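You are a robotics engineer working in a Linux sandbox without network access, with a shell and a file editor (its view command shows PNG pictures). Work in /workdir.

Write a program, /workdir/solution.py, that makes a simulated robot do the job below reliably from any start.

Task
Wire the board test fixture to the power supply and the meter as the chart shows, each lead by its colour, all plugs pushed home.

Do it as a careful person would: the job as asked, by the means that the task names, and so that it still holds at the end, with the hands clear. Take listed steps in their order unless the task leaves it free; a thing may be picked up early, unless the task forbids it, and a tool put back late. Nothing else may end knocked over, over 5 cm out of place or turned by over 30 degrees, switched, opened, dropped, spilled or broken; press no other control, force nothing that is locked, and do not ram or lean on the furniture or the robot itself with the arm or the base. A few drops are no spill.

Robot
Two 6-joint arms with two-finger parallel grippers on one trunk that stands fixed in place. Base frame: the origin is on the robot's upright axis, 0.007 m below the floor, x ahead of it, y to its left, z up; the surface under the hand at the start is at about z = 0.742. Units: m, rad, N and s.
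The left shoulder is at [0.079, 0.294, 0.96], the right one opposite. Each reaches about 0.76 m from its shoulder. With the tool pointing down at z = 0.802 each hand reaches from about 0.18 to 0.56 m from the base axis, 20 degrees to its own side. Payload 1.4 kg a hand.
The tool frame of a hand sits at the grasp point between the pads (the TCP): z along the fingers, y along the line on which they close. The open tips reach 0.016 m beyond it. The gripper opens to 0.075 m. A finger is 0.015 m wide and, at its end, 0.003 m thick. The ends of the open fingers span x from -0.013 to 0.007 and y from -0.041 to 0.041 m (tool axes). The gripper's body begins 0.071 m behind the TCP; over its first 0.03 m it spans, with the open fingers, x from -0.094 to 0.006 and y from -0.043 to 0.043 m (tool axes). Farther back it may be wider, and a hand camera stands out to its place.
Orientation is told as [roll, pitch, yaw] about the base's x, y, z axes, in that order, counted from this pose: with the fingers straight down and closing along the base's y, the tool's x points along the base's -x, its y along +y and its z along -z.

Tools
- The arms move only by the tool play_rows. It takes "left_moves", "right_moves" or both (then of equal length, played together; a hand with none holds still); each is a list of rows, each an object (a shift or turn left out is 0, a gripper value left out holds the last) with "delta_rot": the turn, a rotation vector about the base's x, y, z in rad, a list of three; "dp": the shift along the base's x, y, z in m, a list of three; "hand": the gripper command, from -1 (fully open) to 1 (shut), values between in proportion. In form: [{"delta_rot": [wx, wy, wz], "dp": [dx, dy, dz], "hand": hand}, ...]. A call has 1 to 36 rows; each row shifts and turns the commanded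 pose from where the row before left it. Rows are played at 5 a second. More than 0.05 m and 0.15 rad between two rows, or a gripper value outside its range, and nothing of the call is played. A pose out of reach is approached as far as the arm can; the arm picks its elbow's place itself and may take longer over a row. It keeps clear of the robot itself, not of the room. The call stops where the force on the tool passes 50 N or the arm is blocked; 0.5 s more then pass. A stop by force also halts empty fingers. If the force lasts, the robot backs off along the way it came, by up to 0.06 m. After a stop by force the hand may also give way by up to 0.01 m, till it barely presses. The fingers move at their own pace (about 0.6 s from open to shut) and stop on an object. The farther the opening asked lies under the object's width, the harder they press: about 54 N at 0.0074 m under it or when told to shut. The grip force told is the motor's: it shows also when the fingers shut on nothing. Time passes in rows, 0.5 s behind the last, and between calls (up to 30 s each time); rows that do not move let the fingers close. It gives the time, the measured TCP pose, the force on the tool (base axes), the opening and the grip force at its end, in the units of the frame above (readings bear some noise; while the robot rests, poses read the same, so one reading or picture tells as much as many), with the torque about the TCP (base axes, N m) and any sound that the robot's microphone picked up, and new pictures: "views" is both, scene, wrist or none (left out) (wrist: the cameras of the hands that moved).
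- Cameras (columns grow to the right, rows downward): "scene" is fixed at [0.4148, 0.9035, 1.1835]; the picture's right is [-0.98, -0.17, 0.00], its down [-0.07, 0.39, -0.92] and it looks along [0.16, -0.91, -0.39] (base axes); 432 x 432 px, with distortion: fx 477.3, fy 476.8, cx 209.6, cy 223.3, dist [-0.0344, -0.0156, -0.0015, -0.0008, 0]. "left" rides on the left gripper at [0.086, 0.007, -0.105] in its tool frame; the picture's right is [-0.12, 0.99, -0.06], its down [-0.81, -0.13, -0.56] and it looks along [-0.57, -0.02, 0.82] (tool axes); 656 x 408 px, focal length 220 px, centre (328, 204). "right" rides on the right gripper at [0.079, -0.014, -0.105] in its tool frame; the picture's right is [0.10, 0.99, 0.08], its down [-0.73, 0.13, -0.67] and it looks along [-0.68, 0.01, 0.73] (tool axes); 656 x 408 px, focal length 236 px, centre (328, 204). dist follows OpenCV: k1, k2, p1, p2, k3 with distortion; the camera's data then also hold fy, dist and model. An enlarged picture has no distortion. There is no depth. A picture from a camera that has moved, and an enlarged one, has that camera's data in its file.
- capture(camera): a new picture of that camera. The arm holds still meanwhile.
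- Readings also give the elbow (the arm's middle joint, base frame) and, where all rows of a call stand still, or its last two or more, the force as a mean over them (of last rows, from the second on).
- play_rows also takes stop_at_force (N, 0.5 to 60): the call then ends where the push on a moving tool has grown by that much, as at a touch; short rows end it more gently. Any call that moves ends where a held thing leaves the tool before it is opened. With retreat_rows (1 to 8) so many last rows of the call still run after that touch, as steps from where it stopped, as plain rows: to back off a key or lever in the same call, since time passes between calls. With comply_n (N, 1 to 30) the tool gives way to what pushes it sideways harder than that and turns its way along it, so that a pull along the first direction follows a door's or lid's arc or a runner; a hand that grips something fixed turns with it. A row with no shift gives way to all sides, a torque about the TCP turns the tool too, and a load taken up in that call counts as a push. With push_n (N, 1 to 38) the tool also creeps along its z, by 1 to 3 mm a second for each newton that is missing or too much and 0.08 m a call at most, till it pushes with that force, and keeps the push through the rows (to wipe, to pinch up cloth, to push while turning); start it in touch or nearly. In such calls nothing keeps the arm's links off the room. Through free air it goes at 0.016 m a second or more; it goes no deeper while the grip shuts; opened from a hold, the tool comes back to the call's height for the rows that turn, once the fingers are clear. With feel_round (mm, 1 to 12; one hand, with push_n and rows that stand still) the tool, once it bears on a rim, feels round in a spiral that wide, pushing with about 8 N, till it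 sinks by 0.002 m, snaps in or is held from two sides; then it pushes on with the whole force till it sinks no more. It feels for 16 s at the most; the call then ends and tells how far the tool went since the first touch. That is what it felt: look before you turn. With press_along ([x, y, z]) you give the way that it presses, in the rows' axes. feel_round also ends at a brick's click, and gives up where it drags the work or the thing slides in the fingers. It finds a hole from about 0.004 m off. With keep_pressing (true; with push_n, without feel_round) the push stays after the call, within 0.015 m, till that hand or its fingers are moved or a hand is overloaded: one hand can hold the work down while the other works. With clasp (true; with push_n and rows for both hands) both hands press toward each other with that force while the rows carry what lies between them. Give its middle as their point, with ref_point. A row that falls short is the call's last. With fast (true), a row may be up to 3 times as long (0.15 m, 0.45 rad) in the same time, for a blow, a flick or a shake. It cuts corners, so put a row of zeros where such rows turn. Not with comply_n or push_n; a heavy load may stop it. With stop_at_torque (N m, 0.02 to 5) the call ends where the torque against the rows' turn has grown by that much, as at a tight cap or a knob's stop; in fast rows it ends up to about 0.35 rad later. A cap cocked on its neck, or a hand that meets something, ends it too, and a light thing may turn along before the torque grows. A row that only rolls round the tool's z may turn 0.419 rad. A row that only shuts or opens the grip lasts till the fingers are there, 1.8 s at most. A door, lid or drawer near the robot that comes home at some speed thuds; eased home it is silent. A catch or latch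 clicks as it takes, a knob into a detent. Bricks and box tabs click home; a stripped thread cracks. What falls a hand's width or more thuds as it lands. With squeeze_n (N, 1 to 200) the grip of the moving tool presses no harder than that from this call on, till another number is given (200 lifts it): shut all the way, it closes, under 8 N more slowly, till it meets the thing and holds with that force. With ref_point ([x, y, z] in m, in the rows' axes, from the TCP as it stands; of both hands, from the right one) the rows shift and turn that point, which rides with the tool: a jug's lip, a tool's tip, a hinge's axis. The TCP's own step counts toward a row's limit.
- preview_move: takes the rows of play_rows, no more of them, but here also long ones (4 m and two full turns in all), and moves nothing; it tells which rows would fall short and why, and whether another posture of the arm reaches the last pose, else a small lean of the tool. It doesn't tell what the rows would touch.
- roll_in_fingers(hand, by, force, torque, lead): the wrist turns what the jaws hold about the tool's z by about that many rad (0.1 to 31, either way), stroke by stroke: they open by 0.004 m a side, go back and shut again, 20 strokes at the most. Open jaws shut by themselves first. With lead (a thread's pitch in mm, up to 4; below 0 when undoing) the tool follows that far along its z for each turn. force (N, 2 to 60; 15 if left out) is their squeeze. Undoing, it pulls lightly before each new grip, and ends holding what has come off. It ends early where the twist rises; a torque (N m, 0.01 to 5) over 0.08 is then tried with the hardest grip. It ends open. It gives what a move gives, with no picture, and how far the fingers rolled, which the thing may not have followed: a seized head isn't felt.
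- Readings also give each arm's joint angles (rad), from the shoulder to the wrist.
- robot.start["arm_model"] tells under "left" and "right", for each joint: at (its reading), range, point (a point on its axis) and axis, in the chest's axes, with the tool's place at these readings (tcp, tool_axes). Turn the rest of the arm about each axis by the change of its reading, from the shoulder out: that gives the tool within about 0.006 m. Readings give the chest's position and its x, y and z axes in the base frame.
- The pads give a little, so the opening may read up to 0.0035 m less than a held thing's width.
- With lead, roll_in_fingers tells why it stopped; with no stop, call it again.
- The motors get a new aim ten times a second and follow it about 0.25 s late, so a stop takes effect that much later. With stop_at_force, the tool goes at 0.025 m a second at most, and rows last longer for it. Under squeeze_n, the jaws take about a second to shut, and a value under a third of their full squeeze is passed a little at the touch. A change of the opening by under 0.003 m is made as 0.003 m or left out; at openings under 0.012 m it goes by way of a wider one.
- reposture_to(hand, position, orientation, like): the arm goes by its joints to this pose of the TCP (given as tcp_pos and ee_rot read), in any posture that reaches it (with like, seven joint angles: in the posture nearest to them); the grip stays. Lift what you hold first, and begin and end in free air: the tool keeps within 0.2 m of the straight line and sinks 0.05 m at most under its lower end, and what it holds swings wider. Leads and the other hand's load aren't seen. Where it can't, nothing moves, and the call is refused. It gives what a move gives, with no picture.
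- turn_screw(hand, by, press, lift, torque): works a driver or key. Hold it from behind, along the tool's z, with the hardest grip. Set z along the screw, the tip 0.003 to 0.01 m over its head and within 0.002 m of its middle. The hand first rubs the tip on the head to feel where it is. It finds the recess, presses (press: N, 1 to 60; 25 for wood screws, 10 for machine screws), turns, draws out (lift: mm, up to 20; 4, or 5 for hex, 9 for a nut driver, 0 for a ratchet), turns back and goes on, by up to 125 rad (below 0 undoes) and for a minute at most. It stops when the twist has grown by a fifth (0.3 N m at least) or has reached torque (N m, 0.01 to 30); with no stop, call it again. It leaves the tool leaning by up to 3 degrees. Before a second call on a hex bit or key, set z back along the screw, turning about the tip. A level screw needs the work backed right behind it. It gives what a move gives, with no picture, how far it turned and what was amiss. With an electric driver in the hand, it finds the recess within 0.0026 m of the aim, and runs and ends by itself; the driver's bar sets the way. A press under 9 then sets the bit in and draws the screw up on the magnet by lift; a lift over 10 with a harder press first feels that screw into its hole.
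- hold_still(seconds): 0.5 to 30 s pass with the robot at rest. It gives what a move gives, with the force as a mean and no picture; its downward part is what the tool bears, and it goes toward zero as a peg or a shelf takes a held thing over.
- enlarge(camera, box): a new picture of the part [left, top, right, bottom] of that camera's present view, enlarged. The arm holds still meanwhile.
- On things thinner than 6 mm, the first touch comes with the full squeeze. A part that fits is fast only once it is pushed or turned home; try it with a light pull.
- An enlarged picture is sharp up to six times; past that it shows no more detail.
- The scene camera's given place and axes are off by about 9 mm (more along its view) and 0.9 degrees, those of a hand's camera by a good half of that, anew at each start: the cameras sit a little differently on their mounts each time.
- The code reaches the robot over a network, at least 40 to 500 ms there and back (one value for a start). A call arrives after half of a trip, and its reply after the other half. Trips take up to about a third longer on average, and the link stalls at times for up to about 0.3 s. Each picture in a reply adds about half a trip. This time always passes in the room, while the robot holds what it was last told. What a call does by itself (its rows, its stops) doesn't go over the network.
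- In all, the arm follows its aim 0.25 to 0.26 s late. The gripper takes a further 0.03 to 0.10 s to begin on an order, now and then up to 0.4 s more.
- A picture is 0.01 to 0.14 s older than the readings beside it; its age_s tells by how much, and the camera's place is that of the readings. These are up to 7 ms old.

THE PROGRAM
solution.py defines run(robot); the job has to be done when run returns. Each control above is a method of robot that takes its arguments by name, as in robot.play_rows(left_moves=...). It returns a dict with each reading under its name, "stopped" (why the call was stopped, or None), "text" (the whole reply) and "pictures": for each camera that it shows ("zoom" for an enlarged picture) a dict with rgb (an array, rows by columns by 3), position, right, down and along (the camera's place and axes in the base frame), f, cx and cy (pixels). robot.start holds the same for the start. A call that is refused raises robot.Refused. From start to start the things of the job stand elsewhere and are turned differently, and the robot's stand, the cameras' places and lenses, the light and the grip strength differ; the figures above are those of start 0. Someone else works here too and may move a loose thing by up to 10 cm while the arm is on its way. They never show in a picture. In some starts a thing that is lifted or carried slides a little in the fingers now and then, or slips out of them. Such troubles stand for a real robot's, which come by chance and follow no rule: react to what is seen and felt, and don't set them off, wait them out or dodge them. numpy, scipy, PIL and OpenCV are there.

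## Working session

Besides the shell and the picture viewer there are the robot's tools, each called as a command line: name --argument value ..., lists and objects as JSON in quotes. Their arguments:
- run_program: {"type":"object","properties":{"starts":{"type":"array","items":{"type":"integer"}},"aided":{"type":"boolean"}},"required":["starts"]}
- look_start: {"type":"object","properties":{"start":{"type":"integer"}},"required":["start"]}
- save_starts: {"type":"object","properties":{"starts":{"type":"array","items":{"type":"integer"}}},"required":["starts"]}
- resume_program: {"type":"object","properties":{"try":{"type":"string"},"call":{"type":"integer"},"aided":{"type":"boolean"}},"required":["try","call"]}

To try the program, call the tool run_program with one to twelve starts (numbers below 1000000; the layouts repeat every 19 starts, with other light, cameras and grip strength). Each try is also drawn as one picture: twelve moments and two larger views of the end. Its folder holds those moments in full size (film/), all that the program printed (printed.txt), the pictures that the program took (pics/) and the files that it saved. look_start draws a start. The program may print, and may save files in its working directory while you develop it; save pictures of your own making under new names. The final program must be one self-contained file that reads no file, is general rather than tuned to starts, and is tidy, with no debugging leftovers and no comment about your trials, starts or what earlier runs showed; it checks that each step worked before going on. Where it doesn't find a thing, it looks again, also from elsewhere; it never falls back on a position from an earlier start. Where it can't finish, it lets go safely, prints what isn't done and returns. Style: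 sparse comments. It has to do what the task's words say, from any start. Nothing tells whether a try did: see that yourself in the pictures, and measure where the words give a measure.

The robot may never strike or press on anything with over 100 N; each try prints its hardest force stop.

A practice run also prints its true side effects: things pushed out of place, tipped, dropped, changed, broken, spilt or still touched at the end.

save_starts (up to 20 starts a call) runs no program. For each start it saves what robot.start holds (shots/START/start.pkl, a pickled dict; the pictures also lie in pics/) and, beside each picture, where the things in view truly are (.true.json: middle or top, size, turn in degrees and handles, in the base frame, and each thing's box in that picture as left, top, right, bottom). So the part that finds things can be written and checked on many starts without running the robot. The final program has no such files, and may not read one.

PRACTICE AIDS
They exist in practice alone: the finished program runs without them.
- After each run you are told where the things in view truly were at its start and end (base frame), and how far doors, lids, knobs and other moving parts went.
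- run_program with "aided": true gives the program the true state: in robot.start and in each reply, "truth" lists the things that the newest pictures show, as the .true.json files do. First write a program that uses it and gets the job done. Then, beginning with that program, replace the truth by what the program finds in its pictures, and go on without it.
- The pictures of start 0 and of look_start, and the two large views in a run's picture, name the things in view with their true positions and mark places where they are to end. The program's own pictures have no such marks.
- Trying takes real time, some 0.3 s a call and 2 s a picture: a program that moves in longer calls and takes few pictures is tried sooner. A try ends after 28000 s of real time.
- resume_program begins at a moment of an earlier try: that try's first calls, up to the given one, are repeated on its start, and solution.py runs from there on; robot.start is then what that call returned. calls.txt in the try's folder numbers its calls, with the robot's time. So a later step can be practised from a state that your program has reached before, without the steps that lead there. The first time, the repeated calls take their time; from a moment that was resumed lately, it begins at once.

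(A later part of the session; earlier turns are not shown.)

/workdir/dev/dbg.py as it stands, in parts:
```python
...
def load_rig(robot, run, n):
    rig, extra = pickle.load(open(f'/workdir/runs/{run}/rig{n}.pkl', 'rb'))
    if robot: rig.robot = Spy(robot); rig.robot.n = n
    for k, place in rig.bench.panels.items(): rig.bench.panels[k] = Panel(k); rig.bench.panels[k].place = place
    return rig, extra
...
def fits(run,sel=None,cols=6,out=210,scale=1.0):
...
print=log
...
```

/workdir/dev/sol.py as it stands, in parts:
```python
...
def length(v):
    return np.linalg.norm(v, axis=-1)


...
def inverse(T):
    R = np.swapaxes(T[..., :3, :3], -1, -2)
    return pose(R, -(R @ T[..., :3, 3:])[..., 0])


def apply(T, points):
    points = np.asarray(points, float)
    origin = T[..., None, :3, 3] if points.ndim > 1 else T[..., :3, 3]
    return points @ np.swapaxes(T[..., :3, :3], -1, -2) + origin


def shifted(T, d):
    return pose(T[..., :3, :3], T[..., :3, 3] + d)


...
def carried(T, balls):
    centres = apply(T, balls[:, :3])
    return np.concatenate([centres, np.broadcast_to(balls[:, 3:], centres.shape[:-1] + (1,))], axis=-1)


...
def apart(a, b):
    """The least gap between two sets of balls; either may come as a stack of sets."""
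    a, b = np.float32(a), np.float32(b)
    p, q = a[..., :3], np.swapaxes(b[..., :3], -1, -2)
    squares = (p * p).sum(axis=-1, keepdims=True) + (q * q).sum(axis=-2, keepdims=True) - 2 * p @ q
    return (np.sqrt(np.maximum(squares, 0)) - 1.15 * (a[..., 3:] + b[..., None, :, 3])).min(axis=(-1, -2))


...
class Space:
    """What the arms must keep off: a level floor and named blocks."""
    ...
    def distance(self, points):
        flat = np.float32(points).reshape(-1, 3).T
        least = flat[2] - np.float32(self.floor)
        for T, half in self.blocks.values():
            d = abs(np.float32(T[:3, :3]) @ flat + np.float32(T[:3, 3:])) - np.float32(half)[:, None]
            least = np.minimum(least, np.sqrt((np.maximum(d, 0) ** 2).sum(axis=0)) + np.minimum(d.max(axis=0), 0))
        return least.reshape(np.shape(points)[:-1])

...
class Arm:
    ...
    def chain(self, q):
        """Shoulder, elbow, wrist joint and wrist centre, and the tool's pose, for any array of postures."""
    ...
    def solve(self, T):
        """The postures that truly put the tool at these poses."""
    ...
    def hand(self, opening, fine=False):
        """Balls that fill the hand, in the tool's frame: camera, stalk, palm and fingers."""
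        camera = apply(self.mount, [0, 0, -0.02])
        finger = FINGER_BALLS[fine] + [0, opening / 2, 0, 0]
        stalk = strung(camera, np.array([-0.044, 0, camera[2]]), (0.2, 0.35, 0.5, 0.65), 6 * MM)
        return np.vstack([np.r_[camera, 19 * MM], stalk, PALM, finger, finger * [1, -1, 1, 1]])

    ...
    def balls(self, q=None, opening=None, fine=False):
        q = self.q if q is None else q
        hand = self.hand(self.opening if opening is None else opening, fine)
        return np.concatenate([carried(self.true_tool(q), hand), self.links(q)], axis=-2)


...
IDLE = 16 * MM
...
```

```bash
cd /workdir && cat src/85_hands.py src/88_insert.py src/95_run.py; cat dev/dbg.py dev/full.py; cat exp.sh build.sh ed.py
```

```text
# ---------------------------------------------------------------- picking up and handing over

def gripping(arm, plug, hold):
    return -2.8 * MM < arm.opening - span(plug, hold) < 0.8 * MM


def shift_between(A, B):
    """How far the plug's ends lie apart in two poses."""
    ends = np.outer([-0.026, 0.005], UP)
    return length(apply(A, ends) - apply(B, ends)).max()


def inspect(rig, arm):
    """See how the plug sits in the fingers."""
    plug = arm.plug
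    if not gripping(arm, plug, arm.hold):
        raise Trouble("the plug has slipped out of the fingers")
    views = [close_up(rig, arm, arm.tool @ arm.hold)]
    closing = abs(arm.hold[1, :3])
    spread = spreads(2.5 - 1.7 * closing, 1.2 + 5 * closing)
    _, T, score = best_fit(views, [(plug, arm.tool @ arm.hold, 0)], spread)
    if score < 0.5:
        pivots = [pose(ry(angle * DEG), 0.01 * UP) @ pose(p=-0.01 * UP) for angle in range(-60, 61, 15)]
        _, moved, better = best_fit(views, [(plug, arm.tool @ pivot @ arm.hold, 0) for pivot in pivots], 1.5 * spread)
        if better > max(score + 0.12, 0.5):
            T, score = moved, better
    if score > 0.3:
        arm.hold = inverse(arm.tool) @ T


def pick(rig, plug, arm, end, hold, opening):
    above = arm.solve(raised(plug.T @ inverse(hold), 0.05))
    rig.make_way(rig.other(arm), arm.balls(above))
    rig.travel(arm, above, opening)
    rig.glide(arm, raised(plug.T @ inverse(hold), 0.018), 2)
    upright = abs(plug.T[2, :3])
    _, T, score = best_fit([close_up(rig, arm, plug.T)], [(plug, plug.T, 0)], spreads(3 - 2 * upright, 1 + 2 * upright))
    if score < 0.4:
        raise Trouble("the plug is no longer where it was")
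    plug.T = T
    rig.glide(arm, shifted(T @ inverse(hold), -0.5 * MM * UP), pace=0.1)
    rig.grip(arm, 0)
    if not gripping(arm, plug, hold):
        raise Trouble("the fingers did not close on the plug")
    arm.plug, arm.hold, arm.end = plug, squared(hold), end
    rig.withdraw(arm)
    inspect(rig, arm)


def hand_over(rig, giver, near):
    """The other hand takes the plug by its free end."""
    taker, plug, end = rig.other(giver), giver.plug, OTHER_END[giver.end]
    for _ in range(3):
        cover = cover_of(giver) + COVER[end] - COVER[giver.end]
        cover = min(cover, COVER[end]) if end == "front" else max(cover, COVER[end])
        holds = holds_for(rig, taker, plug, end, cover) if abs(cover - COVER[end]) < 5 * MM else []
        plan, planned = meeting(rig, giver, plug, giver.hold, end, holds, near), giver.hold
        if plan is None:
            raise Trouble("the other hand can't take the plug")
        offer, wait, hold = plan
        rig.make_way(taker, giver.balls(offer))
        rig.travel(giver, offer)
        rig.glide(giver, giver.true_tool(offer))
        rig.travel(taker, wait, span(plug, hold) + GAPE)
        inspect(rig, giver)
        if shift_between(planned, giver.hold) < 2.5 * MM:
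            break
    T = giver.tool @ giver.hold
    for back, shake, doubt in ((22 * MM, 2, 3), (0, 1.3, 1.5)):
        rig.glide(taker, T @ inverse(backed(hold, end, back)), shake)
        _, seen, score = best_fit([close_up(rig, taker, T)], [(plug, T, 0)], spreads(doubt, doubt))
        T = seen if score > 0.3 else T
    if shift_between(taker.tool @ hold, T) > 1.2 * MM:
        rig.glide(taker, T @ inverse(hold))
    rig.grip(taker, 0)
    taker.hold, taker.end = hold, end
    keeper = taker if gripping(taker, plug, hold) else giver
    leaver = rig.other(keeper)
    keeper.plug, leaver.plug = plug, None
    rig.grip(leaver, span(plug, leaver.hold) + GAPE)
    rig.glide(leaver, leaver.tool @ leaver.hold @ inverse(backed(leaver.hold, leaver.end, STANDOFF)), 0, 0.25)
    inspect(rig, keeper)


def lay_down(rig, arm):
    """Put the held plug on a free part of the table."""
    bench, plug, count, draw = rig.bench, arm.plug, 4000, rig.random.uniform
    here = arm.tool[:3, 3]
    places = np.c_[here[:2] + rig.random.normal(0, 0.12, (count, 2)), np.full(count, bench.z + 0.012)]
    tools = pose(attitude(heading(places - arm.shoulder) + draw(-1.5, 1.5, count), draw(-0.5, 0.7, count)), places)
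    low = np.vstack([apply(arm.hold, np.vstack(plug.parts)[::5]), np.insert(PAD[-20:], 1, 0, axis=1)])
    tools[:, 2, 3] += bench.z + 2 * MM - apply(tools, low)[..., 2].min(axis=1)
    free = np.minimum(rig.space.distance(places, floor=False), bench.inside(places) - 0.03)
    for other in bench.plugs:
        if other is not plug:
            free = np.minimum(free, length(places - other.T[:3, 3]) + 0.02)
    ease = arm.ease(arm.joints(tools))
    toward = ((tools @ arm.hold)[:, :3, 2] * unit(arm.shoulder - places)).sum(axis=1)
    costs = length(places - here) - 8 * np.minimum(free, 0.07) - 0.2 * np.minimum(ease, 0.4) - 0.05 * toward
    for i in np.argsort(costs):
        if free[i] > 0.02 and ease[i] > 0.12 and plug.slack(tools[i]) > 0.02:
            q = arm.solve(np.array([raised(tools[i], height) for height in (0, 0.04)]))
            if arm.ease(q).min() > 0.08 and rig.fits(arm, q[0], 0.03) and rig.room(arm, q[1], 0.03) > 0.01:
                rig.make_way(rig.other(arm), arm.balls(q[1]))
                rig.travel(arm, q[1])
                rig.glide(arm, tools[i])
                return


def let_go(rig):
    """Lay down what is held, open both hands and draw them back."""
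    for arm in sorted(rig.arms, key=lambda arm: bool(arm.plug)):
        if arm.plug:
            if arm.opening > 2 * MM:
                with contextlib.suppress(Trouble):
                    lay_down(rig, arm)
            arm.plug.T, arm.plug = arm.tool @ arm.hold, None
        with contextlib.suppress(Trouble):
            if rig.reply[arm.side + "_grip_force"] > 3:
                rig.grip(arm, max(arm.opening + 0.01, IDLE))
            if rig.room(arm, arm.q, others=rig.other(arm).balls()) < 0.01:
                rig.withdraw(arm)
# ---------------------------------------------------------------- plugging in

FLEX = 0.12 * MM
PUSHES = (6, 9, 13, 17, 21, 25, 30, 35, 39)


def socket_view(rig, arm, plug):
    """A picture of the plug's socket, its pose corrected by the print round it; None if that print is not there."""
    panel, place = rig.bench.panels[plug.socket[0]], rig.bench.seat(plug)[:3, 3]
    frame = panel.frame(rig.bench)
    for width in (0.06, 0.1):
        view = rig.look(arm, place + 8 * MM * UP, length(place - arm.true_camera(arm.q)[:3, 3]) / width)
        points, pixels = track(view, panel, frame, 0.01)
        if len(points) >= 4:
            view.T, _ = resect(view, apply(frame, points), pixels, view.T, 2 * MM, 0.008)
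            return view
    return None


def refind(rig, panel):
    """Look for an instrument that may have been moved."""
    for attempt in range(4):
        middle = apply(panel.frame(rig.bench), [0, 0, 0.02])
        arm = min(rig.arms, key=lambda arm: length(arm.shoulder - middle) + (attempt % 2 == 0) * bool(arm.plug))
        slant = unit(UP + rig.random.normal(0, 0.15 * attempt, 3))
        if rig.face(arm, middle + ring(0.09, 0), (0.24, 0.45), lambda directions, q: directions @ slant, 0.75):
            if rig.bench.follow(rig.look(arm), panel):
                return
    raise Trouble(f"could not find the {panel.name} again")


def press(rig, arm, poses, forces):
    """Aim the plug at these poses, with the joints wound up so that it also pushes down with these forces."""
    q = arm.solve(poses @ inverse(arm.hold)) + np.zeros((len(forces), 1))
    if not np.isfinite(q).all():
        raise Trouble(f"out of the {arm.side} arm's reach")
    heights = apply(arm.chain(q[0] + np.eye(7, 6) * 1e-4)[1] @ arm.hold, arm.plug.metal * UP)[:, 2]
    wind = (heights[6] - heights[:6]) / 1e-4 / STIFFNESS
    shake = np.r_[(-1) ** np.arange(len(q) - 1), 0]
    rig.play(arm, q + np.outer(forces, wind) + np.outer(shake, STICTION))


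def line_up(rig, arm):
    """Bring the plug just over its socket and measure it there with both cameras.

    Returns its pose when home and its pose in its hand's camera, or None if the hand must take it differently.
    """
    plug, helper = arm.plug, rig.other(arm)
    for _ in range(4):
        ways, planned = insertions(rig, arm, plug, arm.hold, 1), arm.hold
        if not ways:
            return None
        home = ways[0][1]
        above = arm.solve(shifted(home, 0.045 * UP) @ inverse(arm.hold))
        rig.make_way(helper, arm.balls(above))
        rig.travel(arm, above)
        inspect(rig, arm)
        if shift_between(planned, arm.hold) > 4 * MM:
            continue
        own = socket_view(rig, arm, plug)
        if own:
            rig.glide(arm, shifted(home, (plug.metal + 7 * MM) * UP) @ inverse(arm.hold), 2)
            mine = unit(arm.true_camera(arm.q)[:3, 3] - home[:3, 3])
            points = home[:3, 3] + np.vstack([np.outer(np.linspace(5 * MM, plug.metal + 0.014, 12), UP), ring(0.025, 8 * MM)[::3]])
            helped = rig.face(helper, points, (0.2, 0.45),
                              lambda directions, q: -abs(directions @ mine - 0.3) - abs(directions[:, 2] - 0.6), 0.85)
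            other = socket_view(rig, helper, plug) if helped else None
            own = socket_view(rig, arm, plug)
        if own:
            views = [own, other] if other else [own]
            guess = own.T @ inverse(arm.true_mount()) @ arm.hold
            _, T, score = best_fit(views, [(plug, guess, 0)], spreads(1.5, 2.5), [0.2 * MM] * len(views))
            T = T if score > 0.25 else guess
            arm.hold = inverse(arm.tool) @ T
            return home, inverse(own.T) @ T
        rig.withdraw(arm, 0.08)
        refind(rig, rig.bench.panels[plug.socket[0]])
    raise Trouble("could not line the plug up")


def push_home(rig, arm, home, in_camera, aside):
    """Set the tip into the socket and push until the plug snaps in. Otherwise draw it out again and return False."""
    plug = arm.plug

    def tip():
        return apply(inverse(home) @ arm.tool @ arm.hold, plug.metal * UP)

    def aim(depth):
        return home @ pose(p=np.multiply.outer(depth - plug.metal, UP) + aside)

    def seen():
        view = socket_view(rig, arm, plug)
        if view is None:
            return None
        _, T, score = best_fit([view], [(plug, view.T @ in_camera, 0)], spreads(np.array([0.3, 0.3, 0.6]), 0.5))
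        return T if score > 0.25 else view.T @ in_camera

    for attempt in range(4):
        rig.glide(arm, aim(-2 * MM) @ inverse(arm.hold))
        if attempt == 0:
            T = seen()
            if T is None:
                return False
            arm.hold = inverse(arm.tool) @ T
        if length((tip() - aside)[:2]) < 0.5 * MM:
            break
    say("hover", tip())
    press(rig, arm, aim(np.array([-1, 0, 1, 1, 1, 1]) * MM), [0, 0, 1, 2, 3, 3])
    snapped = False
    for force in PUSHES:
        depth = min(tip()[2] + MM, plug.metal + FLEX * force)
        press(rig, arm, aim(depth), [force - 2] + [force] * 4)
        say(force, tip(), arm.force)
        snapped = "snap" in rig.heard
        if snapped or (force > 10 and tip()[2] - FLEX * force < 1.8 * MM):
            break
    rest = min(tip()[2] - FLEX * force, plug.metal)
    press(rig, arm, aim(np.linspace(depth, rest, 6)), np.linspace(force, 0, 6) ** 2 / force)
    T = seen()
    say("seen", (inverse(home) @ T)[:3, 3] if T is not None else 0 * UP)
    if snapped or (T is not None and rest > plug.metal - 1.5 * MM and length((T - home)[:3, 3]) < MM):
        return True
    rig.glide(arm, aim(-5 * MM) @ inverse(arm.hold), pace=0.05)
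    return False


def insert(rig, arm):
    """Plug in what the arm holds and let go of it. False if it takes another grip."""
    plug = arm.plug
    for attempt in range(3):
        lined = line_up(rig, arm)
        if lined is None:
            return False
        for aside in [np.zeros(3)] + list(ring(0.8 * MM, 0)[4 * attempt::8][:attempt + 1]):
            if push_home(rig, arm, *lined, aside):
                plug.T, plug.home, arm.plug = lined[0], True, None
                rig.grip(arm, span(plug, arm.hold) + 0.012)
                rig.withdraw(arm, 0.08)
                rig.bench.furnish()
                return True
        rig.withdraw(arm, 0.03)
    return False
# ---------------------------------------------------------------- the job

def fit_to_push(rig, arm):
    return (arm.end == "rear" and arm.hold[2, 2] > 0.6 and 4 * MM < cover_of(arm) < 20 * MM
            and insertions(rig, arm, arm.plug, arm.hold, 1))


def connect(rig, plug, whim):
    """Pick a plug up, pass it between the hands until one holds it from behind, and plug it in."""
    pick(rig, plug, *choose_grip(rig, plug, find(rig, plug), whim))
    near = meeting_place(rig, plug)
    for _ in range(7):
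        arm = next(arm for arm in rig.arms if arm.plug)
        stage(rig, arm)
        if fit_to_push(rig, arm) and insert(rig, arm):
            return
        hand_over(rig, arm, near)
    raise Trouble("the plug did not go in")


def list_plugs(rig, wiring):
    """The plugs in the order of work: the leads nearest the instruments first, each to its nearer socket first."""
    bench, leads = rig.bench, []
    for colour, sockets in wiring.items():
        a, b = (Plug(colour, socket, bench.scale) for socket in sockets)
        a.mate, b.mate = b, a
        a.T = b.T = glimpse(rig, a)
        leads.append(sorted((a, b), key=lambda plug: length((bench.seat(plug) - plug.T)[:3, 3])))
    leads.sort(key=lambda lead: (lead[0].kind == "banana", length((lead[0].T - bench.row())[:3, 3])))
    return [plug for lead in leads for plug in lead]


def wire(rig):
    for plug in rig.bench.plugs:
        for attempt in range(4):
            if not plug.home:
                stage(rig, plug)
                try:
                    connect(rig, plug, 0.15 * attempt)
                except Trouble as trouble:
                    print(f"{plug}: {trouble}")
                    let_go(rig)


def run(robot):
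    rig = Rig(robot)
    rig.bench.plugs = list_plugs(rig, survey(rig))
    wire(rig)
from sol import *
import pickle, time
np.set_printoptions(precision=4, suppress=True, linewidth=200)
class Spy:
    def __init__(s, robot):
        s.r = robot; s.start = robot.start; s.Refused = robot.Refused; s.n = 0; s.truth = robot.start.get('truth'); s.all = {}
    def __getattr__(s, name):
        def f(**k):
            s.n += 1; r = getattr(s.r, name)(**k)
            if r.get('truth'):
                s.truth = r['truth']
                for t in s.truth: s.all[(t['name'], tuple(np.round(t['centre'], 2)))] = t
            x = [l for l in r['text'].split('\n') if not l.startswith(('t:', 'left_', 'right_', 'chest', 'head', 'taken', 'left joints', 'right joints')) and 'times; it has' not in l]
            if x: print('   #', s.n, x)
            return r
        return f
def thing(T, name, i=0): return [t for t in T if name in t['name']][i]
def tool_at(p, yaw=0, tilt=0, lean=0): return pose(rz(yaw * DEG) @ ry(-tilt * DEG) @ rx(lean * DEG) @ DOWN, p)
def save_rig(rig, extra=None):
    r = rig.robot; rig.robot = None; sg = rig.bench.sightings; rig.bench.sightings = []; P = rig.bench.panels
    rig.bench.panels = {n: p.place for n, p in P.items()}
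    reply, rig.reply = rig.reply, {k: v for k, v in rig.reply.items() if k != 'pictures'}
    for a in rig.arms: a.lens.smooth = a.lens.rgb = None
    pickle.dump((rig, extra), open(f'rig{r.n}.pkl', 'wb')); rig.robot = r; rig.bench.sightings = sg; rig.bench.panels = P; print('saved at', r.n)
def load_rig(robot, run, n):
    rig, extra = pickle.load(open(f'/workdir/runs/{run}/rig{n}.pkl', 'rb'))
    if robot: rig.robot = Spy(robot); rig.robot.n = n
    for k, place in rig.bench.panels.items(): rig.bench.panels[k] = Panel(k); rig.bench.panels[k].place = place
    return rig, extra
def truth_map(rig, T):
    A = np.array([thing(T, n)['centre'][:2] for n in CASES]); B = np.array([rig.bench.panels[n].place[:2] for n in CASES])
    a = (A - A.mean(0)) @ [1, 1j]; b = (B - B.mean(0)) @ [1, 1j]; R = rz(np.angle((b * a.conj()).sum()))
    return pose(R, np.r_[B.mean(0), rig.bench.z] - R @ np.r_[A.mean(0), thing(T, 'fixture')['foot_top_z'][0]])
def plug_truth(rig, a, name):
    rig.robot.capture(camera=a.side)
    t = min([t for t in rig.robot.truth if name in t['name']], key=lambda t: np.linalg.norm(apply(rig.W, t['centre']) - a.tool[:3, 3]))
    print('  n', rig.robot.n, 'plug', t['centre'], 'in tool', (apply(inverse(a.tool) @ rig.W, t['centre']) * 1000).round(1), 'yaw', t['yaw'], 'tilt', t['tilt'], 'tool tilt', round(np.arccos(-a.tool[2, 2]) / DEG, 1), 'w', a.opening, 'F', a.force, rig.reply[a.side + '_grip_force'])
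    return t
def strip(v):
    import copy; v = copy.copy(v); v.side = v.arm.side; v.tool = v.arm.true_tool(v.q); v.arm = None; v.grey = v.smooth = None; return v
def unstrip(v): v.smooth = blur(np.float32(v.rgb), .7); v.grey = v.rgb.max(axis=2).astype(np.float32); return v
def tri(pairs):
    A = np.zeros((3, 3)); b = np.zeros(3)
    for v, uv in pairs:
        d = v.rays(uv); M = np.eye(3) - np.outer(d, d); A += M; b += M @ v.T[:3, 3]
    return np.linalg.solve(A, b)
def show(name, ims, cols=1):
    H = max(i.shape[0] for i in ims); W = max(i.shape[1] for i in ims)
    ims = [np.dstack([i] * 3) if i.ndim == 2 else i for i in ims]
    ims = [np.pad(np.clip(i, 0, 255).astype(np.uint8), ((0, H - i.shape[0]), (0, W - i.shape[1]), (0, 0))) for i in ims]
    while len(ims) % cols: ims.append(ims[0] * 0)
    cv2.imwrite(f'/workdir/v/{name}.png', np.vstack([np.hstack(ims[i:i + cols]) for i in range(0, len(ims), cols)])[..., ::-1])
import glob
def datas():
    for f in sorted(glob.glob('/workdir/runs/*/data.pkl')): yield f.split('/')[-2], pickle.load(open(f, 'rb'))
def rig_of(run): return load_rig(None, run, int(glob.glob(f'/workdir/runs/{run}/rig*.pkl')[0].split('rig')[-1][:-4]))[0]
def overlay(v, plug, T, size=300, out=300, T0=None):
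    k = out / size; c = v.project(apply(T, [0, 0, -.008])); im = cv2.resize(cv2.getRectSubPix(v.rgb, (size, size), tuple(np.clip(c,0,v.size-1))), (out, out), interpolation=cv2.INTER_CUBIC if k > 1 else cv2.INTER_AREA); c=np.clip(c,0,v.size-1)
    for TT, col in ((T0, (0, 0, 255)), (T, (0, 255, 0))):
        if TT is None: continue
        for u in np.int32(np.round((v.project(apply(TT, plug.outline(v, TT)[0])) - c) * k + (out - 1) / 2)):
            if 0 <= u.min() and u.max() < out: im[u[1], u[0]] = col
    return im
def lying(p, h): return pose(rz(h) @ ry(np.pi / 2), p) @ pose(p=(0, 0, .012))
WIRING={'red':[('supply','PLUS'),('fixture','PLUS')],'black':[('supply','MINUS'),('fixture','MINUS')],'white':[('supply','USB'),('fixture','CHARGE')],'yellow':[('meter','VOLTS'),('fixture','PROBE')]}
def mkplugs(rig):
    out=[]
    for c,ss in WIRING.items():
        a,b=[Plug(c,s,rig.bench.scale) for s in ss]; a.mate,b.mate=b,a; out+=[a,b]
    return out
def hs(h): return f'a{np.arctan2(h[0,2],h[2,2])/DEG:.0f} r{np.arctan2(h[1,0],h[1,1])/DEG:.0f} p{(h[:3,3]*1e3).round(1)}'
import sol
LOG=[]
def hook(name, plug, views, T0, T, shown):
    d=gap(pose(), inverse(T0)@T); print(f'  {len(LOG)} {name} {plug.colour} d',(d[:3]*1e3).round(1),(d[3:]/DEG).round(1),'q',shown.round(2))
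    LOG.append((name,plug.colour,plug.socket,[strip(v) for v in views],T0,T,shown)); pickle.dump(LOG[-1],open(f'fit{len(LOG)-1:03d}.pkl','wb'))
sol.HOOK=hook
def fits(run,sel=None,cols=6,out=210,scale=1.0):
    ims=[]
    try: scale=rig_of(run).bench.scale
    except Exception: pass
    for f in sorted(glob.glob(f'/workdir/runs/{run}/fit*.pkl')):
        if sel is not None and int(f[-7:-4]) not in sel: continue
        name,c,s,vs,T0,T,q=pickle.load(open(f,'rb')); pl=Plug(c,s,scale)
        for v in vs:
            unstrip(v); im=overlay(v,pl,T,int(min(400,.075*v.f/length(v.eye-T[:3,3]))),out)[::-1,::-1].copy(); cv2.putText(im,f'{f[-7:-4]} {name} {v.side[0]}',(2,12),0,.4,(255,255,0)); ims.append(im)
    show('a',ims,cols)
def true_plug(rig,p,pick=0):
    T=list(rig.robot.all.values()) or rig.T0; W=rig.W
    c=[t for t in rig.T0 if t['name']==p.colour+' plug' and (p.kind=='banana' or (t['size'][0]>.0142)==(p.kind=='USB'))]
    t=sorted(c,key=lambda t:t['centre'][1])[pick]; return lying(apply(W,t['centre']),(t['yaw']+90)*DEG)@pose(rz(np.pi))

import builtins, sys, traceback
VERB=open('log.txt','w') if '/runs/' in __import__('os').getcwd() or not __import__('os').getcwd().startswith('/workdir') else sys.stdout
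def log(*a): builtins.print(*a,file=VERB,flush=True)
def both(*a): builtins.print(*a); log(*a)
print=log
def say(a,p,*r): log('   ',a,(np.array(p)*1e3).round(1),*r)
def stage(rig,x):
    if isinstance(x,Plug): both(f'@{rig.robot.n} t{rig.reply["t"]:.0f} {x.colour[0]}>{x.socket[0][0]}{x.socket[1]}')
    else: log(f' @{rig.robot.n}',x.side,x.end,hs(x.hold),'w',x.opening,'cover',round(cover_of(x)*1e3,1))
    save_rig(rig)
sol.say,sol.stage,sol.print=say,stage,both
def run(robot):
    t0=time.time(); r=Spy(robot); rig=Rig(r); rig.bench.plugs=list_plugs(rig,survey(rig)); wire(rig)
    both('HOME',sum(p.home for p in rig.bench.plugs),'real',round(time.time()-t0)); save_rig(rig)
#!/bin/bash
cd /workdir; ./build.sh; (echo "import sys; sys.path.insert(0,'/workdir/dev'); sys.dont_write_bytecode=True"; echo "from dbg import *"; cat dev/$1) > solution.py
#!/bin/bash
# build.sh [extra dev files...] : src/*.py (+ extras) -> solution.py ; lib -> dev/sol.py
cd /workdir
python3 - "$@" <<'P'
import sys,glob
s='\n\n\n'.join(open(f).read().strip('\n') for f in sorted(glob.glob('src/*.py')))+'\n'
open('dev/sol.py','w').write(s)
for f in sys.argv[1:]: s+='\n\n'+open('dev/'+f).read()
compile(s,'solution.py','exec')
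open('solution.py','w').write(s)
P
def sub(f,a,b,n=1):
    f='/workdir/'+f; s=open(f).read(); assert s.count(a)>=1,(f,a); assert n!=1 or s.count(a)==1,(f,a,s.count(a)); open(f,'w').write(s.replace(a,b))
def cut(f,a,b,new):
    """replace from the start of a up to the start of b (None: end)"""
    f='/workdir/'+f; s=open(f).read(); i=s.index(a); j=len(s) if b is None else s.index(b,i+1); open(f,'w').write(s[:i]+new+s[j:])
```

```bash
cd /workdir && tail -40 runs/024_start23/log.txt | cut -c1-400; tail -8 runs/024_start23/calls.txt | cut -c1-600
```

```text
  37 best black d [1.  3.6 0.7] [-11.2   1.2 -15.9] q [0.47 0.   0.51]
  38 best black d [ 0.1 -0.1  0. ] [-0.1 -0.2 -0.6] q [0.47 0.   0.51]
  39 best black d [ 0.6 -0.5 -0.9] [-7.  -4.5  6.3] q [0.29 0.02 0.25]
  40 best black d [0.4 1.5 1.9] [-4.4  0.6  3. ] q [0.42 0.04 0.07]
  41 best black d [-3.8 -5.6 -0.4] [14.4 -3.6 -0.7] q [0.57 0.02 0.07]
  42 best black d [ 0.2 -0.5  0.2] [ 9.2  6.8 -0.6] q [0.63 0.04 0.07]
  43 best black d [-0.2  2.   0.4] [-8.1 -0.7  1.5] q [0.61 0.02 0.04]
  44 best black d [ 0.3  0.1 -1.4] [ 0.9  2.6 -4.2] q [0.63 0.02 0.04]
  45 best black d [ 0.3 -0.8  0.3] [ 1.6  0.8 -1.1] q [0.57 0.01 0.05]
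  46 best black d [ 0.3  0.1 -0.3] [-1.1  2.  -0.8] q [0.58 0.01 0.05]
  47 best black d [0.3 1.2 0.8] [-7.7  0.7 -0.1] q [0.69 0.02 0.04]
  48 best black d [-0.  -0.8  1.6] [-2.3 -0.8  4.3] q [0.69 0.02 0.05]
  49 best black d [ 0.5 -1.4  0.5] [ 1.8  0.6 -0.6] q [0.71 0.01 0.04]
  50 best black d [ 1.8  1.3 -3.1] [14.3 25.8 27.2] q [0.77 0.01 0.03]
  51 best black d [0.1 3.7 0.4] [-6.1 -2.6  8.4] q [0.69 0.02 0.04]
  52 best black d [0.3 0.  0.6] [-0.  -5.4  0. ] q [0.7  0.01 0.04]
  53 best black d [-0.3 -0.8  4.9] [ 6.1 -2.  -1.7] q [0.43 0.   0.59]
  54 best black d [ 1.  -0.1  2.8] [ 1.5 -5.4 -4.8] q [0.46 0.02 0.76]
  55 best black d [0.3 6.4 1.2] [-5.2 -0.6  6.5] q [0.42 0.34 0.  ]
  56 best black d [ 0.1 -0.2  2. ] [0.4 4.3 7.4] q [0.49 0.24 0.  ]
  57 best black d [-1.5  1.6  4.3] [ 4.3  5.3 -2.1] q [0.58 0.7  0.66]
  58 best black d [0.4 0.7 4.4] [-7.8  3.6  2.3] q [0.67 0.63 0.71]
  59 best black d [-0.3  0.2 -0.1] [ 0.4 -0.2  1. ] q [0.75 0.65 0.71]
  60 best black d [-0.9 -0.  -0.3] [-0.5 -0.3  1.3] q [0.52 0.75 0.76]
  61 best black d [0.4 1.6 1.1] [ 1.3 -0.7  0.3] q [0.58 0.   0.76]
  62 best black d [ 0.  -0.2 -0.6] [-8.3  0.4  0.1] q [0.63 0.   0.7 ]
 @201 left front a76 r90 p[-14.4   0.4   9.6] w 0.0092 cover 7.5
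saved at 201
  63 best black d [-0.   0.1  0.5] [-1.8 -0.4  0.1] q [0.68 0.   0.79]
  64 best black d [-0.6 -1.2  4.9] [-1.4 -0.  -3.8] q [0.8  0.4  0.88]
  65 best black d [-0.2  0.1 -0. ] [ 0.2 -0.1  0.9] q [0.37 0.17 0.93]
  66 best black d [-0.9 -4.5  2.8] [-2.7  1.  -2.2] q [0.85 0.46 0.86]
 @214 right rear a45 r-92 p[13.3  0.9 31.4] w 0.0097 cover 16.1
saved at 214
  67 best black d [ 0.1  1.2 -0.2] [ 1.  -0.4 -0.5] q [0.89 0.43 0.58]
  68 best black d [ 0.2  2.3 -0.9] [ 0.1 -0.2 -2. ] q [0.49 0.47 0.48]
  69 best black d [ 0. -0. -0.] [ 0.1 -0.1  0.2] q [0.88 0.5  0.78]
    hover [ 0.   0.2 -2. ]
   # 226 ["right hand out of reach, approached as far as the arm can: row 1 (row 1: the arm would meet the robot's body; short by 0.008 m and 0.017 rad)"]
black lead to fixture MINUS: the right arm stopped: it fell short
219 417.0 s play_rows
220 417.1 s enlarge
221 417.3 s enlarge
222 419.7 s play_rows
223 419.8 s enlarge
224 421.7 s play_rows
225 423.5 s play_rows
226 424.2 s play_rows
```

```bash
cd /workdir && ls runs/024_start23 | head -100 | tr '\n' ' '; ls runs/024_start23/film; cat runs/024_start23/printed.txt | tail -20; cat mon.py
```

```text
calls.txt film film.png fit000.pkl fit001.pkl fit002.pkl fit003.pkl fit004.pkl fit005.pkl fit006.pkl fit007.pkl fit008.pkl fit009.pkl fit010.pkl fit011.pkl fit012.pkl fit013.pkl fit014.pkl fit015.pkl fit016.pkl fit017.pkl fit018.pkl fit019.pkl fit020.pkl fit021.pkl fit022.pkl fit023.pkl fit024.pkl fit025.pkl fit026.pkl fit027.pkl fit028.pkl fit029.pkl fit030.pkl fit031.pkl fit032.pkl fit033.pkl fit034.pkl fit035.pkl fit036.pkl fit037.pkl fit038.pkl fit039.pkl fit040.pkl fit041.pkl fit042.pkl fit043.pkl fit044.pkl fit045.pkl fit046.pkl fit047.pkl fit048.pkl fit049.pkl fit050.pkl fit051.pkl fit052.pkl fit053.pkl fit054.pkl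 fit055.pkl fit056.pkl fit057.pkl fit058.pkl fit059.pkl fit060.pkl fit061.pkl fit062.pkl fit063.pkl fit064.pkl fit065.pkl fit066.pkl fit067.pkl fit068.pkl fit069.pkl log.txt pics printed.txt rig101.pkl rig114.pkl rig149.pkl rig201.pkl rig214.pkl rig45.pkl rig57.pkl rig70.pkl rig89.pkl solution.py 00_0s.png
01_23s.png
02_50s.png
03_72s.png
04_98s.png
05_136s.png
06_173s.png
07_203s.png
08_253s.png
09_299s.png
10_377s.png
11_424s.png
During handling of the above exception, another exception occurred:

Traceback (most recent call last):
  File "solution.py", line 4, in run
    t0=time.time(); r=Spy(robot); rig=Rig(r); rig.bench.plugs=list_plugs(rig,survey(rig)); wire(rig)
                                                                                           ~~~~^^^^^
  File "/workdir/dev/sol.py", line 2049, in wire
    let_go(rig)
    ~~~~~~^^^^^
  File "/workdir/dev/sol.py", line 1855, in let_go
    lay_down(rig, arm)
    ~~~~~~~~^^^^^^^^^^
  File "/workdir/dev/sol.py", line 1832, in lay_down
    free = np.minimum(rig.space.distance(places, floor=False), bench.inside(places) - 0.03)
                      ~~~~~~~~~~~~~~~~~~^^^^^^^^^^^^^^^^^^^^^
TypeError: Space.distance() got an unexpected keyword argument 'floor'
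#!/usr/bin/env python3
import sys,cv2,numpy as np,os
# mon.py out cols scale flip files...
out,cols,sc,flip=sys.argv[1],int(sys.argv[2]),float(sys.argv[3]),int(sys.argv[4])
ims=[]
for f in sys.argv[5:]:
    im=cv2.imread(f)
    if im is None: continue
    if flip and im.shape[1]!=im.shape[0]: im=im[::-1,::-1].copy()
    im=cv2.resize(im,None,fx=sc,fy=sc,interpolation=cv2.INTER_AREA if sc<1 else cv2.INTER_CUBIC)
    cv2.putText(im,os.path.basename(f)[:-4],(4,14),0,0.5,(0,255,255),1)
    ims.append(im)
H=max(i.shape[0] for i in ims);W=max(i.shape[1] for i in ims)
ims=[cv2.copyMakeBorder(i,0,H-i.shape[0],0,W-i.shape[1],0) for i in ims]
while len(ims)%cols: ims.append(ims[0]*0)
cv2.imwrite('/workdir/v/'+out+'.png',np.vstack([np.hstack(ims[i:i+cols]) for i in range(0,len(ims),cols)]))
```

```bash
cd /workdir/dev && python3 -c "
from dbg import *
fits('024_start23', range(37,70), 8, 170)
"
```

```text
(no output)
```

View /workdir/v/a.png

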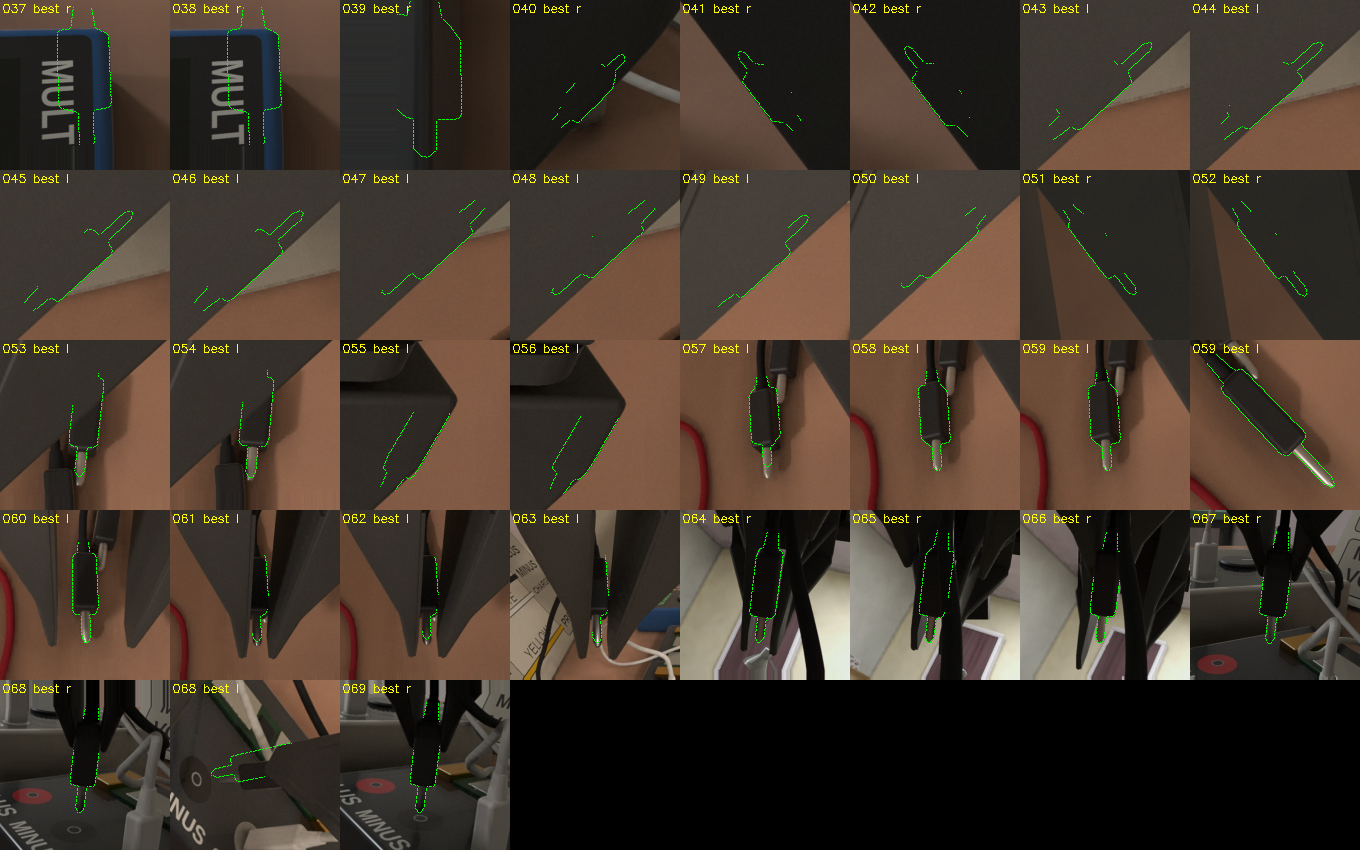

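View /workdir/runs/024_start23/film.png

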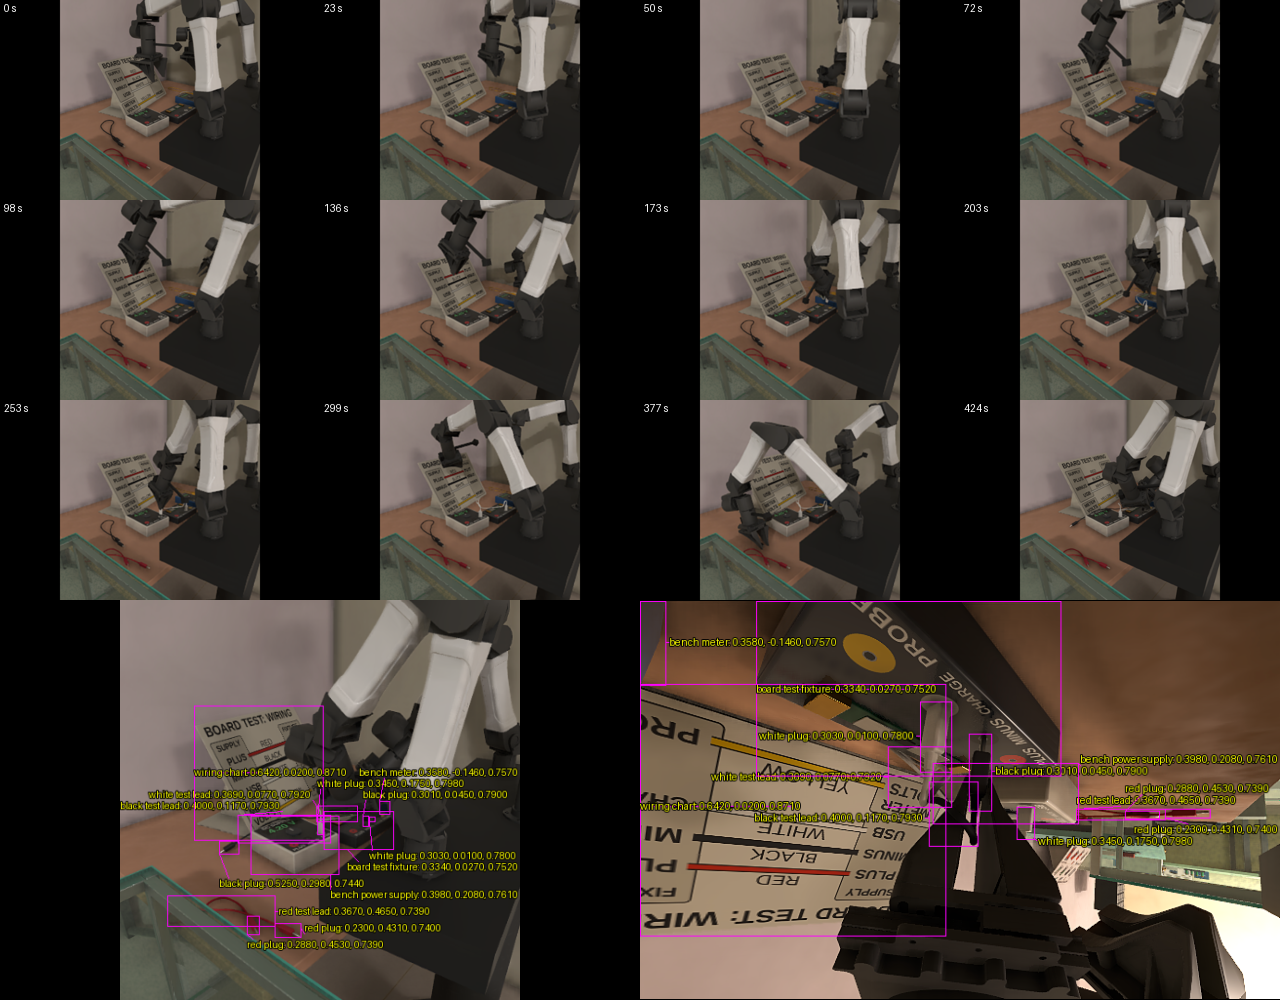

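```bash
cd /workdir && ls runs/024_start23/pics | grep png | tr '\n' ' '
```

```text
000_left.png 000_right.png 000_scene.png 002_left.png 005_right.png 007_left.png 010_right.png 013_zoom.png 015_zoom.png 018_left.png 021_left.png 024_left.png 027_left.png 030_left.png 032_left.png 035_left.png 037_left.png 042_right.png 045_right.png 048_right.png 050_right.png 053_right.png 055_right.png 058_right.png 060_right.png 063_zoom.png 064_zoom.png 066_zoom.png 070_zoom.png 075_zoom.png 080_zoom.png 082_zoom.png 085_zoom.png 090_zoom.png 093_zoom.png 094_zoom.png 097_zoom.png 098_zoom.png 101_zoom.png 110_zoom.png 115_zoom.png 116_zoom.png 118_zoom.png 122_zoom.png 126_zoom.png 131_zoom.png 133_zoom.png 135_zoom.png 141_zoom.png 143_zoom.png 145_zoom.png 146_zoom.png 150_zoom.png 151_zoom.png 153_zoom.png 162_zoom.png 165_zoom.png 177_zoom.png 182_zoom.png 185_zoom.png 186_zoom.png 188_zoom.png 189_zoom.png 193_zoom.png 194_zoom.png 195_zoom.png 197_zoom.png 198_zoom.png 199_zoom.png 201_zoom.png 203_zoom.png 207_zoom.png 208_zoom.png 209_zoom.png 211_zoom.png 212_zoom.png 213_zoom.png 214_zoom.png 215_zoom.png 217_zoom.png 218_zoom.png 221_zoom.png 222_zoom.png 223_zoom.png 225_zoom.png 226_zoom.png 228_zoom.png 231_zoom.png 236_zoom.png 240_zoom.png 242_zoom.png 245_zoom.png 250_zoom.png 252_zoom.png 253_zoom.png 256_zoom.png 257_zoom.png 260_zoom.png 
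```

```bash
cd /workdir/dev && cat > /tmp/t.py <<'E'
from dbg import *
rig,_=load_rig(None,'024_start23',214)
name,c,s,vs,T0,T,q=pickle.load(open('/workdir/runs/024_start23/fit068.pkl','rb'))
_,_,_,v2,_,_,_=pickle.load(open('/workdir/runs/024_start23/fit069.pkl','rb'))
L,R=rig.arms
R.q=v2[0].q; L.q=vs[1].q; L.opening=IDLE; R.opening=.01
print(L.q,R.q)
a,b=L.balls(),R.balls()
D=length(a[:,None,:3]-b[None,:,:3])-a[:,None,3]-b[None,:,3]
for k in np.argsort(D.ravel())[:6]:
    i,j=np.unravel_index(k,D.shape); print(i,len(a),j,len(b),D[i,j],a[i],b[j])
for n,(T,h) in rig.space.blocks.items():
    sp=Space(); sp.floor=0; sp.blocks={n:(T,h)}; d=sp.distance(b[:,:3])-b[:,3]; print(n,d.min().round(4),d.argmin())
print(apart(b[:1],b[-11:-2]))
print(L.chain(L.q)[0],R.chain(R.q)[0],L.tool,R.tool)
E
python3 /tmp/t.py 2>&1 || (cp /tmp/t.py t.py; python3 t.py)
```

```text
Traceback (most recent call last):
  File "/tmp/t.py", line 1, in <module>
    from dbg import *
ModuleNotFoundError: No module named 'dbg'
[ 0.1327 -0.1365  2.6278  0.5112  0.9557  0.5862] [ 1.0403  0.3691  2.261  -0.2533  1.7938  0.2811]
46 76 16 76 0.08805119457566542 [0.2256 0.1414 0.864  0.0016] [0.2654 0.0464 0.8874 0.016 ]
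45 76 16 76 0.08888412065454315 [0.2335 0.1448 0.8621 0.0016] [0.2654 0.0464 0.8874 0.016 ]
45 76 12 76 0.0894464869432313 [0.2335 0.1448 0.8621 0.0016] [0.2799 0.0585 0.9053 0.016 ]
46 76 12 76 0.0897527124696634 [0.2256 0.1414 0.864  0.0016] [0.2799 0.0585 0.9053 0.016 ]
48 76 12 76 0.09145691625217034 [0.2361 0.155  0.8747 0.0029] [0.2799 0.0585 0.9053 0.016 ]
49 76 12 76 0.09159633013022173 [0.2262 0.1508 0.8771 0.0029] [0.2799 0.0585 0.9053 0.016 ]
yoke 0.0173 0
trunk 0.042 70
('shoulder', -0.3) 0.037 65
('shoulder', 0.3) 0.2352 75
supply 0.0983 25
('supply', 'fitting') 0.148 25
fixture 0.0325 26
('fixture', 'fitting') 0.0342 46
meter 0.1001 0
('meter', 'fitting') 0.1311 17
chart 0.2256 45
easel 0.2316 45
side wall 0.1593 65
back wall 0.3692 5
cabinet 0.451 8
('fixture', 'CHARGE') 0.0194 49
('supply', 'USB') 0.1174 27
0.114219345
[[0.0798 0.2974 0.96  ]
 [0.0442 0.3021 1.2215]
 [0.2386 0.2762 1.0629]
 [0.2488 0.2748 0.9896]] [[ 0.0701 -0.2827  0.96  ]
 [ 0.1183 -0.2006  1.2062]
 [ 0.2055 -0.052   1.022 ]
 [ 0.2314 -0.0078  0.9686]] [[-0.8981 -0.4348  0.0655  0.2244]
 [-0.3811  0.6953 -0.6094  0.1586]
 [ 0.2194 -0.5723 -0.7902  0.8689]
 [ 0.      0.      0.      1.    ]] [[-0.556  -0.6396  0.5309  0.308 ]
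 [-0.4656  0.7687  0.4385  0.0386]
 [-0.6885 -0.0034 -0.7252  0.8118]
 [ 0.      0.      0.      1.    ]]
```

```bash
cd /workdir/dev && cat >> t.py <<'E'
R.hold=inverse(R.tool)@T
heights = apply(R.chain(R.q + np.eye(7, 6) * 1e-4)[1] @ R.hold, R.plug.metal * UP)[:, 2]
wind = (heights[6] - heights[:6]) / 1e-4 / STIFFNESS
print(wind)
q0=R.solve(shifted(R.tool,-.003*UP))
sp=Space(); sp.floor=0; sp.blocks={'yoke':sp.blocks['yoke']}
for f,s in ((0,1),(0,-1),(1,1),(3,1),(4,1),(6,-1),(6,1),(6,0),(20,0)):
    q=q0+f*wind+s*STICTION; b=carried(R.chain(q)[1],R.hand(.01)); d=sp.distance(b[:,:3])-b[:,3]; print(f,s,d.min(),d.argmin(),b[0])
E
python3 t.py | tail -10; tail -12 ../runs/024_start23/log.txt | cut -c1-200; grep -n "#" ../runs/024_start23/log.txt | cut -c1-200
```

```text
[ 0.      0.0076  0.0064  0.0342  0.0134 -0.0189]
0 1 0.001636081695556641 0 [ 0.1826 -0.0492  0.837   0.019 ]
0 -1 0.005447545409202576 0 [ 0.1864 -0.0539  0.8404  0.019 ]
1 1 -0.0007284047603607173 0 [ 0.1803 -0.0595  0.8346  0.019 ]
3 1 -0.0054615499973297114 0 [ 0.1755 -0.0799  0.8314  0.019 ]
4 1 -0.007796412944793701 0 [ 0.1732 -0.0901  0.8307  0.019 ]
6 -1 -0.009226596593856811 0 [ 0.1718 -0.1146  0.8341  0.019 ]
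6 1 -0.012318855762481689 0 [ 0.1687 -0.1101  0.831   0.019 ]
6 0 -0.010756170988082885 0 [ 0.1702 -0.1124  0.8326  0.019 ]
20 0 -0.0262120800614357 0 [ 0.1525 -0.2216  0.8878  0.019 ]
  63 best black d [-0.   0.1  0.5] [-1.8 -0.4  0.1] q [0.68 0.   0.79]
  64 best black d [-0.6 -1.2  4.9] [-1.4 -0.  -3.8] q [0.8  0.4  0.88]
  65 best black d [-0.2  0.1 -0. ] [ 0.2 -0.1  0.9] q [0.37 0.17 0.93]
  66 best black d [-0.9 -4.5  2.8] [-2.7  1.  -2.2] q [0.85 0.46 0.86]
 @214 right rear a45 r-92 p[13.3  0.9 31.4] w 0.0097 cover 16.1
saved at 214
  67 best black d [ 0.1  1.2 -0.2] [ 1.  -0.4 -0.5] q [0.89 0.43 0.58]
  68 best black d [ 0.2  2.3 -0.9] [ 0.1 -0.2 -2. ] q [0.49 0.47 0.48]
  69 best black d [ 0. -0. -0.] [ 0.1 -0.1  0.2] q [0.88 0.5  0.78]
    hover [ 0.   0.2 -2. ]
   # 226 ["right hand out of reach, approached as far as the arm can: row 1 (row 1: the arm would meet the robot's body; short by 0.008 m and 0.017 rad)"]
black lead to fixture MINUS: the right arm stopped: it fell short
22:   # 85 ['heard: snap']
58:   # 145 ['heard: snap']
110:   # 226 ["right hand out of reach, approached as far as the arm can: row 1 (row 1: the arm would meet the robot's body; short by 0.008 m and 0.017 rad)"]
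```

```bash
cd /workdir/dev && sed -i 's/^R.hold=inverse(R.tool)@T$//' t.py && python3 t.py | tail -10
```

```text
[ 0.      0.0052  0.004   0.0148 -0.002  -0.0003]
0 1 0.001636081695556641 0 [ 0.1826 -0.0492  0.837   0.019 ]
0 -1 0.005447545409202576 0 [ 0.1864 -0.0539  0.8404  0.019 ]
1 1 -0.000825754046440124 0 [ 0.1802 -0.0533  0.8353  0.019 ]
3 1 -0.00575711452960968 0 [ 0.1752 -0.0616  0.8323  0.019 ]
4 1 -0.008223971962928772 0 [ 0.1728 -0.0658  0.8309  0.019 ]
6 -1 -0.009574851632118225 0 [ 0.1714 -0.0785  0.8315  0.019 ]
6 1 -0.01315341019630432 0 [ 0.1678 -0.0741  0.8285  0.019 ]
6 0 -0.011349028587341308 0 [ 0.1697 -0.0763  0.83    0.019 ]
20 0 -0.029254181921482086 0 [ 0.1358 -0.1325  0.8253  0.019 ]
```

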